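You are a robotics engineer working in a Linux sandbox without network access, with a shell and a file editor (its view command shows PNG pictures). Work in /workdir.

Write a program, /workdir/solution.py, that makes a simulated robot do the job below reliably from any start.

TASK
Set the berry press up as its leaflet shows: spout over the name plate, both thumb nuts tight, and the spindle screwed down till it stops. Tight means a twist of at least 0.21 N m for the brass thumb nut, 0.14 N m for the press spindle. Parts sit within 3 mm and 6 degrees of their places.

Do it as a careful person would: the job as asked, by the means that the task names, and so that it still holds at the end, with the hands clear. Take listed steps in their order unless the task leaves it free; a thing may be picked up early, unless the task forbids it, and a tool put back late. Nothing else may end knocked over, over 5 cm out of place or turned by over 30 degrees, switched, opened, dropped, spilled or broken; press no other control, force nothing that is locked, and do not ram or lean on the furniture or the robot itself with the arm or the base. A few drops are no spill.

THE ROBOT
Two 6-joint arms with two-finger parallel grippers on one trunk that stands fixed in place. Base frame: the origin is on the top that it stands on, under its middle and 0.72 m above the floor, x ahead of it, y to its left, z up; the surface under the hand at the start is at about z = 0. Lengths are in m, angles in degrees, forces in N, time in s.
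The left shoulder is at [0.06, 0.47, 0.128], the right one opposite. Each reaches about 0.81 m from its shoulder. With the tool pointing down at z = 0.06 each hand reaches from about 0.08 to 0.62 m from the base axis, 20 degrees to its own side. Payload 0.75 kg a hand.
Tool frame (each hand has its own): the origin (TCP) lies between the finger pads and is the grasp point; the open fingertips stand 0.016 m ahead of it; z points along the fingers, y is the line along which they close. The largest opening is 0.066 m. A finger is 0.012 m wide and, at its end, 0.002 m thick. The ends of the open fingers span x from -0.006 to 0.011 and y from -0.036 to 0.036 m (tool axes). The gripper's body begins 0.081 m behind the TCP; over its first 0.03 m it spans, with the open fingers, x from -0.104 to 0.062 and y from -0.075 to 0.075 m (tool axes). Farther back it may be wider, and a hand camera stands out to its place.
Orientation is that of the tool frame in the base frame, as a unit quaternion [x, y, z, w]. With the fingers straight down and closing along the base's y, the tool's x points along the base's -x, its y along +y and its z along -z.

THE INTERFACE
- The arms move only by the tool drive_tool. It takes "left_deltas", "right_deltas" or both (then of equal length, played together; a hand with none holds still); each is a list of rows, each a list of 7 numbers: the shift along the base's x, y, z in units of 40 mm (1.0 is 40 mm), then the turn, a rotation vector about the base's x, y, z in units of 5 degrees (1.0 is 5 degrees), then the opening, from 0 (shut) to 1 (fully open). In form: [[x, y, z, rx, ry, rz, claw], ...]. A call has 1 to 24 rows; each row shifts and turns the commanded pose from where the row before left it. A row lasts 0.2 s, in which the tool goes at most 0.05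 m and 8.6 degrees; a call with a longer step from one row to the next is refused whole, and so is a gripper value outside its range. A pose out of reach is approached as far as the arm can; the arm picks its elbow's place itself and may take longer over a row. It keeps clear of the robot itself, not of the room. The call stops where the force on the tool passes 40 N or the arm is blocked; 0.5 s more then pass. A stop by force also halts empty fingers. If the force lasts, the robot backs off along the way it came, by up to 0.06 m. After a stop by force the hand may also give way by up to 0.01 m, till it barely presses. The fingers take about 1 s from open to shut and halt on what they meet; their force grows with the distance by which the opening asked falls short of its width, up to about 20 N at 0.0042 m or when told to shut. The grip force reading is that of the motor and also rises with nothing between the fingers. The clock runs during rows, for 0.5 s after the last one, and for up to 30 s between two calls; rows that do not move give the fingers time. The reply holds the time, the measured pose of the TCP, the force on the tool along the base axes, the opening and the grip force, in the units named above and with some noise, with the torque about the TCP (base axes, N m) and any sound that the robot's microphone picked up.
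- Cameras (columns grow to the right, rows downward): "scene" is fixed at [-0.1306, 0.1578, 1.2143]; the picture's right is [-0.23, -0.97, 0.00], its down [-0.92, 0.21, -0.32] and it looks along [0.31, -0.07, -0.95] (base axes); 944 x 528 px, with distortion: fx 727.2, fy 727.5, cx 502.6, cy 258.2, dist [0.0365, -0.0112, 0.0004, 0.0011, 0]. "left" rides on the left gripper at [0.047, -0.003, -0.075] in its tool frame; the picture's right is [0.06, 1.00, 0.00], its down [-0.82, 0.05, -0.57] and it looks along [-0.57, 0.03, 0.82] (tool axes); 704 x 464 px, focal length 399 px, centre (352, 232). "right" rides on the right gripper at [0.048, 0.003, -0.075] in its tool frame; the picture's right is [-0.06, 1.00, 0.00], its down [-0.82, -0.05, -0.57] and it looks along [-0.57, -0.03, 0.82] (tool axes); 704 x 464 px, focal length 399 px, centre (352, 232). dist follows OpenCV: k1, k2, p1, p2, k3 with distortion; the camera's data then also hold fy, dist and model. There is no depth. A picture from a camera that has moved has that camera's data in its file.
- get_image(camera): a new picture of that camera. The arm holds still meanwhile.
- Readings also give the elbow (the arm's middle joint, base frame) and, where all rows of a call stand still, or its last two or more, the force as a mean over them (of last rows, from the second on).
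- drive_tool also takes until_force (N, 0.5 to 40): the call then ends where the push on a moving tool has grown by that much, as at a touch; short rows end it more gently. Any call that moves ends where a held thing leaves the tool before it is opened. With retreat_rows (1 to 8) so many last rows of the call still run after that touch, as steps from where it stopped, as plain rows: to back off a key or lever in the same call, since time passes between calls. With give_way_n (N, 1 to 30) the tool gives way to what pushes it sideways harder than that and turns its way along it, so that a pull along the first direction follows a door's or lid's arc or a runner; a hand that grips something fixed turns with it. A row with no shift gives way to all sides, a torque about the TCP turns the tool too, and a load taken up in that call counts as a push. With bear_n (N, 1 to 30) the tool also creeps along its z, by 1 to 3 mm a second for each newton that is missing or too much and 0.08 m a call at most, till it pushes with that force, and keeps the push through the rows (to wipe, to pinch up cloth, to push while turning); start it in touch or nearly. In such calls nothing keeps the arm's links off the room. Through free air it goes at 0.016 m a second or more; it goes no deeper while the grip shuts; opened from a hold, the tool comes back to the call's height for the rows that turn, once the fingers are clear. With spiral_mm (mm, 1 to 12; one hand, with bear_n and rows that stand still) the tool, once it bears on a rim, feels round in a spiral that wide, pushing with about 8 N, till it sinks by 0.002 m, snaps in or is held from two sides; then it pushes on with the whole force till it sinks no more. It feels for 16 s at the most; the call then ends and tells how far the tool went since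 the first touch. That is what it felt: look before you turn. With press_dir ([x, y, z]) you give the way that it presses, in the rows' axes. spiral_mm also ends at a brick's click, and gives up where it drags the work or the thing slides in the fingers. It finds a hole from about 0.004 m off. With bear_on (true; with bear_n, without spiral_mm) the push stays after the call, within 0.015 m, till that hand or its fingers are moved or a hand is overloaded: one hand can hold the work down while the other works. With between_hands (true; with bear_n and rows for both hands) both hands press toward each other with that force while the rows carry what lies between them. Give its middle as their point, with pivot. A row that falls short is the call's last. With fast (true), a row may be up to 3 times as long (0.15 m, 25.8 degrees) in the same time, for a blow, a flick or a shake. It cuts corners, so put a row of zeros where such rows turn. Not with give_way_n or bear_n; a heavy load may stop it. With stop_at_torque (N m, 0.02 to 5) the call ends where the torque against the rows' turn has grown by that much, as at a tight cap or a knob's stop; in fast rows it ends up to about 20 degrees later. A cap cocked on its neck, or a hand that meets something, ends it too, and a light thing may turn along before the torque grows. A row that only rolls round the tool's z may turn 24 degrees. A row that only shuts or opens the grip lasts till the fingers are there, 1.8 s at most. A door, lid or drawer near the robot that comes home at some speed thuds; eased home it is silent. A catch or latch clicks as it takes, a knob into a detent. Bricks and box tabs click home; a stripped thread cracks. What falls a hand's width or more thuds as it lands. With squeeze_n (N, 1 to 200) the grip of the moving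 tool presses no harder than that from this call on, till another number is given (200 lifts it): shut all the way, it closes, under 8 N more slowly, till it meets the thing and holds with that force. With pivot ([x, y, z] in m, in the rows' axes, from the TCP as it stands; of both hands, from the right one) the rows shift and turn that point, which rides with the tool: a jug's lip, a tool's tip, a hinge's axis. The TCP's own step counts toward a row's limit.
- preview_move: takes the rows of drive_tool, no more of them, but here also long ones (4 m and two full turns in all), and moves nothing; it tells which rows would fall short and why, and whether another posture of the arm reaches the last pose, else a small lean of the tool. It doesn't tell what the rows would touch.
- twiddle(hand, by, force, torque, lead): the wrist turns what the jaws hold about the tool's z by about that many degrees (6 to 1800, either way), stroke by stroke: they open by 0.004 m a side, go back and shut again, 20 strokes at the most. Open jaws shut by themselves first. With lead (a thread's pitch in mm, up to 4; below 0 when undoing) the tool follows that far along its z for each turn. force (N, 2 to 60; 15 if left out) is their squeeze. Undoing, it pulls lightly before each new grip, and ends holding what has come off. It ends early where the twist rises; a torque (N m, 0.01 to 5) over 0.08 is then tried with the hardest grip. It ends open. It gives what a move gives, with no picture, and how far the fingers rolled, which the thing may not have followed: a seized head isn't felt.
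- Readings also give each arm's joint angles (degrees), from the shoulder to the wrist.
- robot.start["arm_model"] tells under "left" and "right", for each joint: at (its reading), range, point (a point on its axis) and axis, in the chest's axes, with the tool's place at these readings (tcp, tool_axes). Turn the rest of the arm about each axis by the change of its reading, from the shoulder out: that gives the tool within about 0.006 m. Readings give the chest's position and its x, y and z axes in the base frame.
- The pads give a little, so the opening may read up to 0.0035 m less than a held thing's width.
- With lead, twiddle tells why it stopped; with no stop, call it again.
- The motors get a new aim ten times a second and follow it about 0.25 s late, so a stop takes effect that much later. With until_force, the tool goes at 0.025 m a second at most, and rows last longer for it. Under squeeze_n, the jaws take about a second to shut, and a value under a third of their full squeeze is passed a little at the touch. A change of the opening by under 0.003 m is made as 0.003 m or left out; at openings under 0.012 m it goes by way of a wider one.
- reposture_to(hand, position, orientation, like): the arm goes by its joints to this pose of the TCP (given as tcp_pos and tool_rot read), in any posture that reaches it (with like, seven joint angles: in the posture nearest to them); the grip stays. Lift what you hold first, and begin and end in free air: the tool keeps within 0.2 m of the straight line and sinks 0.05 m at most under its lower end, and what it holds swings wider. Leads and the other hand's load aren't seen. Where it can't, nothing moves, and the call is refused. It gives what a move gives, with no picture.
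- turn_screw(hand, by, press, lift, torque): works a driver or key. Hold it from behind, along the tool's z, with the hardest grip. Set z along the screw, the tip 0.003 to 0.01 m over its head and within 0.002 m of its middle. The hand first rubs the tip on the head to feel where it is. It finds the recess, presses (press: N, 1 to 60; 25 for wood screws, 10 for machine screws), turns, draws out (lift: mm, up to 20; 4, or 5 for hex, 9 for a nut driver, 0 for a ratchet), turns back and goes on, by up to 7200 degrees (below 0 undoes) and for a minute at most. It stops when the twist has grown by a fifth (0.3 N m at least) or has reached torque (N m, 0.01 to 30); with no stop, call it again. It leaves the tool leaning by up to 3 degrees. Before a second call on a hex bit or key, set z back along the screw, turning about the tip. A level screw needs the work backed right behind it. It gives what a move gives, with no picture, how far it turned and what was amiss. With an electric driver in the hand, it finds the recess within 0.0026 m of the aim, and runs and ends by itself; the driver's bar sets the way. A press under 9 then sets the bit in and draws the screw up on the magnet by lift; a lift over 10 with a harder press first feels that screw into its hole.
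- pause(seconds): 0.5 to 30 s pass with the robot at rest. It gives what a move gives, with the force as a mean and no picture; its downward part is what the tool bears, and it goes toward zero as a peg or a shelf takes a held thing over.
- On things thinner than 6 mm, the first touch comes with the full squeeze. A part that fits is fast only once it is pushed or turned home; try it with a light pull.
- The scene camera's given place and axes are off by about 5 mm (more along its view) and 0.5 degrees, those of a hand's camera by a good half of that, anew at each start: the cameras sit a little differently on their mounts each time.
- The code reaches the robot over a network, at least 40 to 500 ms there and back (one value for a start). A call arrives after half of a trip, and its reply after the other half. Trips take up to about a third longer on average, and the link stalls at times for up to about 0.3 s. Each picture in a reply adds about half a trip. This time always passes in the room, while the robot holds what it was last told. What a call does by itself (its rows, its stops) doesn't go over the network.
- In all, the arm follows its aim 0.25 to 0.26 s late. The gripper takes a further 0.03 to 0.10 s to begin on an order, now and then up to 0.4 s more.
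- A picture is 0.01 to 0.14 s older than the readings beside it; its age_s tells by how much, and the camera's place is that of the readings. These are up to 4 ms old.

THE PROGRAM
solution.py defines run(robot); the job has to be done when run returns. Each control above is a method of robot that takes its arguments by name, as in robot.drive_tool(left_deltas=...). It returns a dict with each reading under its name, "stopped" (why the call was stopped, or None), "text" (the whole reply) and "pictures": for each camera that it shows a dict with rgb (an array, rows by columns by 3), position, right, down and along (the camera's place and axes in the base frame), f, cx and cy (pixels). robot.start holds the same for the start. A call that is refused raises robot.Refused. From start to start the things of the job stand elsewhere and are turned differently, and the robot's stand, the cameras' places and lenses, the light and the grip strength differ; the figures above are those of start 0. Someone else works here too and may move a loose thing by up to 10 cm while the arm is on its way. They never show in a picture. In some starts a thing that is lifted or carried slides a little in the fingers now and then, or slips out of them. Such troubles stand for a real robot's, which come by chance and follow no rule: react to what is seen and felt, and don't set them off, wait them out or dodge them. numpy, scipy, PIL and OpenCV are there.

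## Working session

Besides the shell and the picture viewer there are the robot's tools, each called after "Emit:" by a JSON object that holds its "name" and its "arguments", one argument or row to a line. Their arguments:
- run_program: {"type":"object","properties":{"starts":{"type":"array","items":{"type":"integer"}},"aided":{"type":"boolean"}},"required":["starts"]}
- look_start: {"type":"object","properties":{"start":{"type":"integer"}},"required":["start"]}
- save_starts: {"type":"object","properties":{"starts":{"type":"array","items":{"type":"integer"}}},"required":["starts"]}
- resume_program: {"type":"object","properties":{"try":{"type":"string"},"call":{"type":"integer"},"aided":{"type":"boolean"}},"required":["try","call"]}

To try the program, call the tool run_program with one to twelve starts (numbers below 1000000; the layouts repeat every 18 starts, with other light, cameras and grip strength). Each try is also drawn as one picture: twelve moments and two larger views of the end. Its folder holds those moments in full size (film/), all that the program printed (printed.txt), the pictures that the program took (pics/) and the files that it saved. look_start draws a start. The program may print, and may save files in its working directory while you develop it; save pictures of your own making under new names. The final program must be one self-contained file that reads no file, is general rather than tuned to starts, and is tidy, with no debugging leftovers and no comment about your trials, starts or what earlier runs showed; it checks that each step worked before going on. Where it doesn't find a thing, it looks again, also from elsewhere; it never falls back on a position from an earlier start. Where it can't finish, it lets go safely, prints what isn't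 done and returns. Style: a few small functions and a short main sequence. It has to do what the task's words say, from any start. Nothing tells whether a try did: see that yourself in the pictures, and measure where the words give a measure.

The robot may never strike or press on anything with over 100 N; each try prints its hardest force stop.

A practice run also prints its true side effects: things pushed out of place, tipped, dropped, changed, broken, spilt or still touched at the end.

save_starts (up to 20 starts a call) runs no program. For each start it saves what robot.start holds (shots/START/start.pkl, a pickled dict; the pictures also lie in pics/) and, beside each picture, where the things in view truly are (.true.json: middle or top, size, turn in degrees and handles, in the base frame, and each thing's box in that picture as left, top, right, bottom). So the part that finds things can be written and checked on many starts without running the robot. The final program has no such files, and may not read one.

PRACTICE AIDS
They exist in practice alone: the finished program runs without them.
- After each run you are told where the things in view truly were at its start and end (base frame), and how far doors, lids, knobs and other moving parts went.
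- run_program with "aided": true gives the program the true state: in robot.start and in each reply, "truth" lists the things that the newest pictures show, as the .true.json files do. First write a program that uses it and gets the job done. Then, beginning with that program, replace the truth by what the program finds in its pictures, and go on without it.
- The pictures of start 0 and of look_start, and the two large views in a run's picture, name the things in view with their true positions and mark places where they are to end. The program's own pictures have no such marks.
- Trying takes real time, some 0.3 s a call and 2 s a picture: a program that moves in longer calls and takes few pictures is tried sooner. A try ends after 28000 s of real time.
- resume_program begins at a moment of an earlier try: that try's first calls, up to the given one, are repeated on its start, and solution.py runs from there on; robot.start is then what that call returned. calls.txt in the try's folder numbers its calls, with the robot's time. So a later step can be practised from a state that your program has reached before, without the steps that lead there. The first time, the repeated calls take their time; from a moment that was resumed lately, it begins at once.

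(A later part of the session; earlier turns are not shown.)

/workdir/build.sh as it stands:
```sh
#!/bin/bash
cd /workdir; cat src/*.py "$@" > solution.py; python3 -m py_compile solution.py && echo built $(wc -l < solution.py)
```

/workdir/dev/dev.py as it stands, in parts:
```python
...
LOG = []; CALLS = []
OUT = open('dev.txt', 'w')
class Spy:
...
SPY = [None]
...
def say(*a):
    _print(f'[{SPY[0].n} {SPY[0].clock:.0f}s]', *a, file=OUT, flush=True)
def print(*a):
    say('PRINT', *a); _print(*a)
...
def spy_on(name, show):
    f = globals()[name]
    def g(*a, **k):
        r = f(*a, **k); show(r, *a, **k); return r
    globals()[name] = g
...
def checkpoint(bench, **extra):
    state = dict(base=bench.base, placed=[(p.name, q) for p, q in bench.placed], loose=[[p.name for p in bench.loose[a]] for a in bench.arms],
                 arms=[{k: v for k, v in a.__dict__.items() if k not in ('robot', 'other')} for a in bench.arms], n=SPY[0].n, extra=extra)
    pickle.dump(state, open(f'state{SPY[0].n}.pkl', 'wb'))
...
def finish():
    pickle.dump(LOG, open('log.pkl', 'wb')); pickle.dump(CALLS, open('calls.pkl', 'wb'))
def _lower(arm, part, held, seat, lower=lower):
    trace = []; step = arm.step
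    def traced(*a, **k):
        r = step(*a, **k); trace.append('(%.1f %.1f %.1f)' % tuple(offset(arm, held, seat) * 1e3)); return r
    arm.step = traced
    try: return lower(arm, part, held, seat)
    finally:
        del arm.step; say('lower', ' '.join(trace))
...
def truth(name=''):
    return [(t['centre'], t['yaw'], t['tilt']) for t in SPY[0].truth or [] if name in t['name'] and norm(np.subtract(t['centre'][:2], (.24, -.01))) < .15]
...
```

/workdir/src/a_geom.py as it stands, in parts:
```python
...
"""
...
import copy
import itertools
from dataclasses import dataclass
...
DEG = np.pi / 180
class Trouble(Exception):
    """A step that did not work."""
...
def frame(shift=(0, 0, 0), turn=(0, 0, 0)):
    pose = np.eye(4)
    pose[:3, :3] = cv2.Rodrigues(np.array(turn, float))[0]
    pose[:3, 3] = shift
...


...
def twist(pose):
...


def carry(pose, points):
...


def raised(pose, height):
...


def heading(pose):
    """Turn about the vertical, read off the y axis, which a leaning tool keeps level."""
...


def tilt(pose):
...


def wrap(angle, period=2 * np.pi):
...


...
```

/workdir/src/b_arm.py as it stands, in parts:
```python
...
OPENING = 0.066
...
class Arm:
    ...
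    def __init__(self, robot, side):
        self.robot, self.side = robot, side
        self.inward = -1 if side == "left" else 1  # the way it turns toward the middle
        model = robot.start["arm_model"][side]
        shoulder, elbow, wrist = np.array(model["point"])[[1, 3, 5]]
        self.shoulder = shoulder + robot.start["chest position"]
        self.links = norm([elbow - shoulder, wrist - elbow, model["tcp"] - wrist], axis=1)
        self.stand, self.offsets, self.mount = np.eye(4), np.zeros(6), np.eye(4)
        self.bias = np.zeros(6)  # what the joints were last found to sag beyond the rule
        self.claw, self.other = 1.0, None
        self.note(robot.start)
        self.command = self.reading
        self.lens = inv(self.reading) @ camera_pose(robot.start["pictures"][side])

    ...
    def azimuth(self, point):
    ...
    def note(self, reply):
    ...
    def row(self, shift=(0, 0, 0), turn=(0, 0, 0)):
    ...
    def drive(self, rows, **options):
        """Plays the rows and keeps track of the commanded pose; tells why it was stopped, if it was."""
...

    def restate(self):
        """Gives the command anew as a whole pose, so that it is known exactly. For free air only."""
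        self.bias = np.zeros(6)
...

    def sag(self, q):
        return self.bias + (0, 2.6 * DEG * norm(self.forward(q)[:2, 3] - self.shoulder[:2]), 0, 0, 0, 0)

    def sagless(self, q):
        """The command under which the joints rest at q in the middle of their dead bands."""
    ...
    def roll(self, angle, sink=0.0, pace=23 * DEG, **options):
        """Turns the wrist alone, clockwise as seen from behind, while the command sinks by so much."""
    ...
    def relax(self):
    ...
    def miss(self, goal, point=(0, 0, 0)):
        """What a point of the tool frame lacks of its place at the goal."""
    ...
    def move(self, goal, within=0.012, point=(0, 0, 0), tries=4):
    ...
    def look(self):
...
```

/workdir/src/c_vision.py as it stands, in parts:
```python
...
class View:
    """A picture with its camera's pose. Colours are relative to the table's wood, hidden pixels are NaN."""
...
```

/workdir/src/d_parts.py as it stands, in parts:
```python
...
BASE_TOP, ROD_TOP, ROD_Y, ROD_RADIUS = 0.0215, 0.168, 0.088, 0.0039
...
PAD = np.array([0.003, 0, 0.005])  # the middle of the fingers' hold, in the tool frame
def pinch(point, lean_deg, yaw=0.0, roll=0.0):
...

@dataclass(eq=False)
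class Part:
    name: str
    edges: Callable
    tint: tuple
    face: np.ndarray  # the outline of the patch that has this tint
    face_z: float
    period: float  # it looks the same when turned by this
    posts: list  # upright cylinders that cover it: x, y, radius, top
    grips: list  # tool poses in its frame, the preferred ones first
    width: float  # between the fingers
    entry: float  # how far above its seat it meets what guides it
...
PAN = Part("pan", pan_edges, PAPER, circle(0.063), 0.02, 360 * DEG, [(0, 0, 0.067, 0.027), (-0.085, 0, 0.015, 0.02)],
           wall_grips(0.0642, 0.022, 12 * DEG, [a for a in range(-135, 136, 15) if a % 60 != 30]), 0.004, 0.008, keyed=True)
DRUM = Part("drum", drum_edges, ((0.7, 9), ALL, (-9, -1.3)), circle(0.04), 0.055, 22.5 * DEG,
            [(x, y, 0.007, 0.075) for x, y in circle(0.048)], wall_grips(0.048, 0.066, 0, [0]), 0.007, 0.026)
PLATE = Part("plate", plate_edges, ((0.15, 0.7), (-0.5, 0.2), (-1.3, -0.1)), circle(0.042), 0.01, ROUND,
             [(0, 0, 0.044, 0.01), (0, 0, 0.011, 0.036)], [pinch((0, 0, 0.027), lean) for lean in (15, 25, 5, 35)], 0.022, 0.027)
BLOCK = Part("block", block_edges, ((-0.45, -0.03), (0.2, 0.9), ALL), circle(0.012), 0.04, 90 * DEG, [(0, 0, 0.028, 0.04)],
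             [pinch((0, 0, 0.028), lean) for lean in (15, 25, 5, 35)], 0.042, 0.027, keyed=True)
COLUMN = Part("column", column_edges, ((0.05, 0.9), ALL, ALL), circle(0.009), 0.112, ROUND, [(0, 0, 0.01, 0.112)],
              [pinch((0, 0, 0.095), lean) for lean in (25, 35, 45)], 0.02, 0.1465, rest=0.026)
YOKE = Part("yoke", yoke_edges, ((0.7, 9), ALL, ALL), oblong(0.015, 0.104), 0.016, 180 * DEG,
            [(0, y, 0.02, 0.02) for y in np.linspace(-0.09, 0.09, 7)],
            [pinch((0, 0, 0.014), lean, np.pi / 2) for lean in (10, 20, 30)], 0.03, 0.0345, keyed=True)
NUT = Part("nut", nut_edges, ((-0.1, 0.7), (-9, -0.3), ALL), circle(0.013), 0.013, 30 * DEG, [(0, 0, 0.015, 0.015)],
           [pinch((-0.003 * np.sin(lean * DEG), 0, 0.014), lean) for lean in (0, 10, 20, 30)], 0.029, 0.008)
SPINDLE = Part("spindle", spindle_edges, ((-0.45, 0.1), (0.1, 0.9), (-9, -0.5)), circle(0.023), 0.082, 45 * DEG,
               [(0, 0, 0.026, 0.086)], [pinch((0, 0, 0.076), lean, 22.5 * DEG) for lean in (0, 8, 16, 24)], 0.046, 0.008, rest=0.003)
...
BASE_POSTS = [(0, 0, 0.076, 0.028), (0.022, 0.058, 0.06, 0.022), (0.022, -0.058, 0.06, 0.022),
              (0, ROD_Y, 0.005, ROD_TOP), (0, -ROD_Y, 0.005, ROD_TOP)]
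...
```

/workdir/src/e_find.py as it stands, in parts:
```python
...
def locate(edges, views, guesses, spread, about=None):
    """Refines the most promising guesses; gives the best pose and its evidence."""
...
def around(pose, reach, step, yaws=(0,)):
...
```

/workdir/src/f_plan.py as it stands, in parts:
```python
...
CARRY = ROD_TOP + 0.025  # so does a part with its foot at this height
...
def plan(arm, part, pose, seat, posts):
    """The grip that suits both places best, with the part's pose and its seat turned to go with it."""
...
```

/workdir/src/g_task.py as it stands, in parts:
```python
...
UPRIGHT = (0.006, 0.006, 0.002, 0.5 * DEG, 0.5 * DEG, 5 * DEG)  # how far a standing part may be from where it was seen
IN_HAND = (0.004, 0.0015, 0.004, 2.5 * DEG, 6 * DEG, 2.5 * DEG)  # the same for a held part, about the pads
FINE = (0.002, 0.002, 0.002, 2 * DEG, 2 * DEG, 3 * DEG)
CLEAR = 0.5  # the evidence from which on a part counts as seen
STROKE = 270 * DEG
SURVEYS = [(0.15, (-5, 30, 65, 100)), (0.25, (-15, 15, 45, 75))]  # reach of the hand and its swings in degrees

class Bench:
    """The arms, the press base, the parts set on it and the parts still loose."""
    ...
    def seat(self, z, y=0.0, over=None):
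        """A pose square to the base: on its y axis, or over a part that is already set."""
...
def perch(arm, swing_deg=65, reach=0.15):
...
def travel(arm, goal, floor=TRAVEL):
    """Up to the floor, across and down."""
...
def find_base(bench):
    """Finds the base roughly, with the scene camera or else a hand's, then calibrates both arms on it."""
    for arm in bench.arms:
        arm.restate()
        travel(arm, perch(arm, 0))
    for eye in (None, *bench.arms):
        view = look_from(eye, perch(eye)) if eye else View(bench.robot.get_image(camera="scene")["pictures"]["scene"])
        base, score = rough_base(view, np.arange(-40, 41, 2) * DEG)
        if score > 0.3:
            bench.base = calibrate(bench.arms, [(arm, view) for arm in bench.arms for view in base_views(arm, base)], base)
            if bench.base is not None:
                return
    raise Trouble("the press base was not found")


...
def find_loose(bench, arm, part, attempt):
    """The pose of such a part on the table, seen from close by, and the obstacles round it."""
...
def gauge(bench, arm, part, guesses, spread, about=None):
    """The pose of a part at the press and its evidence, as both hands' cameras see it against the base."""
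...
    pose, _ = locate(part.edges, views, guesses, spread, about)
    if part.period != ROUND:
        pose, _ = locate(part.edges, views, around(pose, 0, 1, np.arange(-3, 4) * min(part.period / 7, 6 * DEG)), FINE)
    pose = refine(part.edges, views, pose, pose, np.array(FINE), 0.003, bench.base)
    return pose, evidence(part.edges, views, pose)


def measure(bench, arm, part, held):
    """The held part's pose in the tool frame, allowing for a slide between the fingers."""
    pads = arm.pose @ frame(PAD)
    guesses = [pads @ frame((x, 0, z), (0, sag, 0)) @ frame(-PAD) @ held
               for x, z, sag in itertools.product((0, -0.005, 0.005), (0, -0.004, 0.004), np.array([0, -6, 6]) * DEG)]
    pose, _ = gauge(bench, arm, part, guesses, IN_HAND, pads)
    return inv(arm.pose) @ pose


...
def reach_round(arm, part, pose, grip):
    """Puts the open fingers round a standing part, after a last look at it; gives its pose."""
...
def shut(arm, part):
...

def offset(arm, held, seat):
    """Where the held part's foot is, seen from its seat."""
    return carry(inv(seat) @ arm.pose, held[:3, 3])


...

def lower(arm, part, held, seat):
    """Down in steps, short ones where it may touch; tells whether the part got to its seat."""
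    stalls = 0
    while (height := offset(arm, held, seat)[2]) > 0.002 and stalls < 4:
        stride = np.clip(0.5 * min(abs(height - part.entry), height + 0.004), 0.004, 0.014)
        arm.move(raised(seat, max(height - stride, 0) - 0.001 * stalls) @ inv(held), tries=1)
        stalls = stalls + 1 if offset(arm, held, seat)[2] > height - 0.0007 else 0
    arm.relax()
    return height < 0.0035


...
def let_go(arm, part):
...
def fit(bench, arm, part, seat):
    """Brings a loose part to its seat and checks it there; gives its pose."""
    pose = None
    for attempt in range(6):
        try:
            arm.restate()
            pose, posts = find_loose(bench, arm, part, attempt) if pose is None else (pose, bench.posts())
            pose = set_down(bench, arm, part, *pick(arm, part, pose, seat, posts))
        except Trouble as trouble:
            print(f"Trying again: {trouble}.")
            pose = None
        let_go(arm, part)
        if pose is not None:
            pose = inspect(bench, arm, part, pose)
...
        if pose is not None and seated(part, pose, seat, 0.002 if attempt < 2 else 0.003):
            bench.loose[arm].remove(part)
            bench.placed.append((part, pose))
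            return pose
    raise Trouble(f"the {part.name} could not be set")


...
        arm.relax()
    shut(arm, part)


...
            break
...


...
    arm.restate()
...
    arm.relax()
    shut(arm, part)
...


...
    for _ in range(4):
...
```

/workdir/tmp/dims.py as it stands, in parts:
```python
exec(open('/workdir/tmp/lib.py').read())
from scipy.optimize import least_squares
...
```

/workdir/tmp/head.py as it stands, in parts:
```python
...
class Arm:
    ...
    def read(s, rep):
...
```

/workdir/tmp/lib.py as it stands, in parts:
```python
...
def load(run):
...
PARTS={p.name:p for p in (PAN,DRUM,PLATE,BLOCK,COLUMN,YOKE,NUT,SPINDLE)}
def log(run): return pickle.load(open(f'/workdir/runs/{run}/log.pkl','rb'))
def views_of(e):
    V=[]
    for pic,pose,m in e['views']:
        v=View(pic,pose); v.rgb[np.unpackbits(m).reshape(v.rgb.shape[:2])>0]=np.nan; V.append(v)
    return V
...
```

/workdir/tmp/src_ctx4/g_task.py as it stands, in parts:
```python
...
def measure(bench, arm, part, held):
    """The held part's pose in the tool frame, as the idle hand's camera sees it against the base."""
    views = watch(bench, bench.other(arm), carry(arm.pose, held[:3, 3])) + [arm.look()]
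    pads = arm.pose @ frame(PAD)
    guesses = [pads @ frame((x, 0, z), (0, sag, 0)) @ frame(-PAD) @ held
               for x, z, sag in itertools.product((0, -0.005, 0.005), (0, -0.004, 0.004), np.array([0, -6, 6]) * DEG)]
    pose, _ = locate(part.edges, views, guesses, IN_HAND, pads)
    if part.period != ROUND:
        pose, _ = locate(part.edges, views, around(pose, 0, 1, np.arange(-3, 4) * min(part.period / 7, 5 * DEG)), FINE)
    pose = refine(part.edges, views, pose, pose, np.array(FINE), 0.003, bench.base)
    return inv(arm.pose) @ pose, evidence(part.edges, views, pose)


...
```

```bash
cd /workdir; cat runs/030_start0/dev.txt | cut -c1-250; cat runs/030_start0/printed.txt | tail -5
```

```text
[706 1059s] free
[715 1070s]   curve -24 [-2, -3, -1, 2, -2, -2, 0, -3] w 0.0 F 15.7 [([0.257, 0.069, 0.162], -125.0, 0)]
[724 1081s]   curve -24 [0, 1, -1, 0, 0, -2, 1, 1] w 0.0 F 16.1 [([0.257, 0.069, 0.162], -125.0, 0)]
[733 1092s]   curve 24 [0, 1, -2, -1, -1, 1, 1, 0] w 0.0 F 15.5 [([0.257, 0.069, 0.162], -125.0, 0)]
[738 1104s] pre-grasp [ 0.4 -0.  -1.8 -0.1  0.3  4.6] 0.91
[744 1111s] variant 1 14 nut in tool [ 2.6  0.1 19. ]
[755 1125s]   curve -19 [-9, -11, -14, -19, -20, -21, -21, -20, -7, -13] w 0.0288 F 19.9 [([0.257, 0.069, 0.162], -124.0, 0)]
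[766 1139s]   curve -50 [-8, -20, -22, -16, -7, -7, -3, -4, -9, -9] w 0.0288 F 20.2 [([0.257, 0.069, 0.162], -85.0, 0)]
[775 1150s]   curve 31 [15, 4, 4, 3, 5, 4, 4, 11] w 0.0288 F 20.2 [([0.257, 0.069, 0.162], -114.0, 0)]
[782 1159s]   curve 11 [12, 15, 16, 16, 19, 24] w 0.0288 F 20.0 [([0.257, 0.069, 0.162], -120.0, 0)]
[789 1167s]   curve 13 [23, 20, 22, 16, 14, 13] w 0.0288 F 20.1 [([0.257, 0.069, 0.162], -122.0, 0)]
[796 1176s]   curve 12 [13, 14, 15, 20, 25, 32] w 0.0288 F 19.6 [([0.257, 0.069, 0.162], -123.0, 0)]
[803 1184s]   curve 12 [22, 24, 21, 16, 16, 18] w 0.0291 F 19.7 [([0.257, 0.069, 0.162], -124.0, 0)]
[814 1198s] gauge nut moved [-0.8 -0.1  1.1  0.5  1.4  7.5] at [ -1.   89.1 152.3   1.1   1.4 -38.5] 0.95
[818 1205s] pre-grasp [ 0.6  0.1 -0.7 -0.1  0.3 -3.9] 0.9
[825 1213s] variant 1 14 nut in tool [ 1.1 -0.2 18.4]
[846 1241s]   curve 39 [30, 26, 21, 19, 20, 20, 15, 16, 9, 18, 16, 17, 25, 31, 26, 21, 17, 17, 15, 11] w 0.0285 F 19.8 [([0.257, 0.069, 0.162], -126.0, 0)]
[857 1255s] gauge nut moved [-0.6  0.1  0.9  1.3  1.3 -1.3] at [ -0.9  89.3 152.4   1.7   1.1 -43.7] 0.94
[861 1263s] pre-grasp [ 0.7  0.3 -1.9  0.   0.2 -2. ] 0.89
[866 1269s] variant 3.5 14 nut in tool [ 2.9  0.4 19.5]
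[887 1297s]   curve 39 [25, 29, 28, 22, 19, 21, 14, 17, 17, 20, 22, 29, 27, 25, 28, 26, 28, 21, 20, 16] w 0.0288 F 20.7 [([0.257, 0.069, 0.162], -129.0, 0)]
[898 1311s] gauge nut moved [-0.7 -0.2  2.   0.9  1.5  0.5] at [ -0.7  89.4 152.5   1.5   1.3 -45.2] 0.95
[902 1319s] pre-grasp [ 0.4 -0.3 -0.8 -0.2  0.3 -2.2] 0.9
[909 1327s] variant 6 14 nut in tool [ 6.8 -0.1 18.3]
[930 1354s]   curve 40 [28, 43, 48, 38, 42, 43, 39, 30, 33, 31, 2, 3, 15, 19, 18, 28, 14, 24, 20, 20] w 0.0288 F 20.3 [([0.257, 0.069, 0.162], -134.0, 0)]
[941 1368s] gauge nut moved [-0.3  0.3  0.7  1.1  1.6 -6.3] at [ -0.7  89.4 152.4   1.6   1.4 -53.8] 0.94
[945 1377s] pre-grasp [ 0.5 -0.4 -1.   0.   0.2  0.5] 0.9
[951 1384s] variant 3.5 12 nut in tool [ 3.9 -0.  19.1]
[972 1412s]   curve 39 [6, 7, 15, 18, 21, 21, 16, 21, 16, 15, 20, 18, 21, 27, 20, 17, 22, 20, 21, 20] w 0.0291 F 20.5 [([0.257, 0.069, 0.162], -134.0, 0)]
[983 1426s] gauge nut moved [-0.7  0.3  1.   1.1  1.3 -2. ] at [ -0.9  89.3 152.4   1.4   1.3 -25.4] 0.95
[987 1434s] pre-grasp [ 0.8  0.1 -1.1  0.1  0.2  2.2] 0.9
[992 1440s] variant 3.5 16 nut in tool [ 2.3  0.2 18.9]
[1013 1468s]   curve 39 [11, 16, 19, 20, 26, 24, 20, 25, 17, 16, 10, 11, 21, 22, 22, 32, 27, 19, 19, 15] w 0.0291 F 20.4 [([0.257, 0.069, 0.162], -134.0, 0)]
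[1024 1482s] gauge nut moved [-0.8  0.1  1.1  1.6  1.  -1.7] at [ -0.9  89.4 152.4   1.9   0.9 -24.9] 0.95
[1028 1490s] pre-grasp [ 0.7 -0.1 -0.9  0.1  0.2  1. ] 0.89
[1037 1500s] variant -1 14 nut in tool [-0.4 -0.  18.9]
[1058 1528s]   curve 38 [11, 11, 19, 21, 29, 21, 17, 22, 14, 18, 19, 14, 20, 27, 35, 30, 31, 27, 40, 37] w 0.0291 F 19.7 [([0.257, 0.069, 0.162], -136.0, 0)]
[1069 1542s] gauge nut moved [-0.7 -0.   0.8  1.2  1.3  9. ] at [ -0.9  89.3 152.3   1.6   1.1 -14.9] 0.95
```

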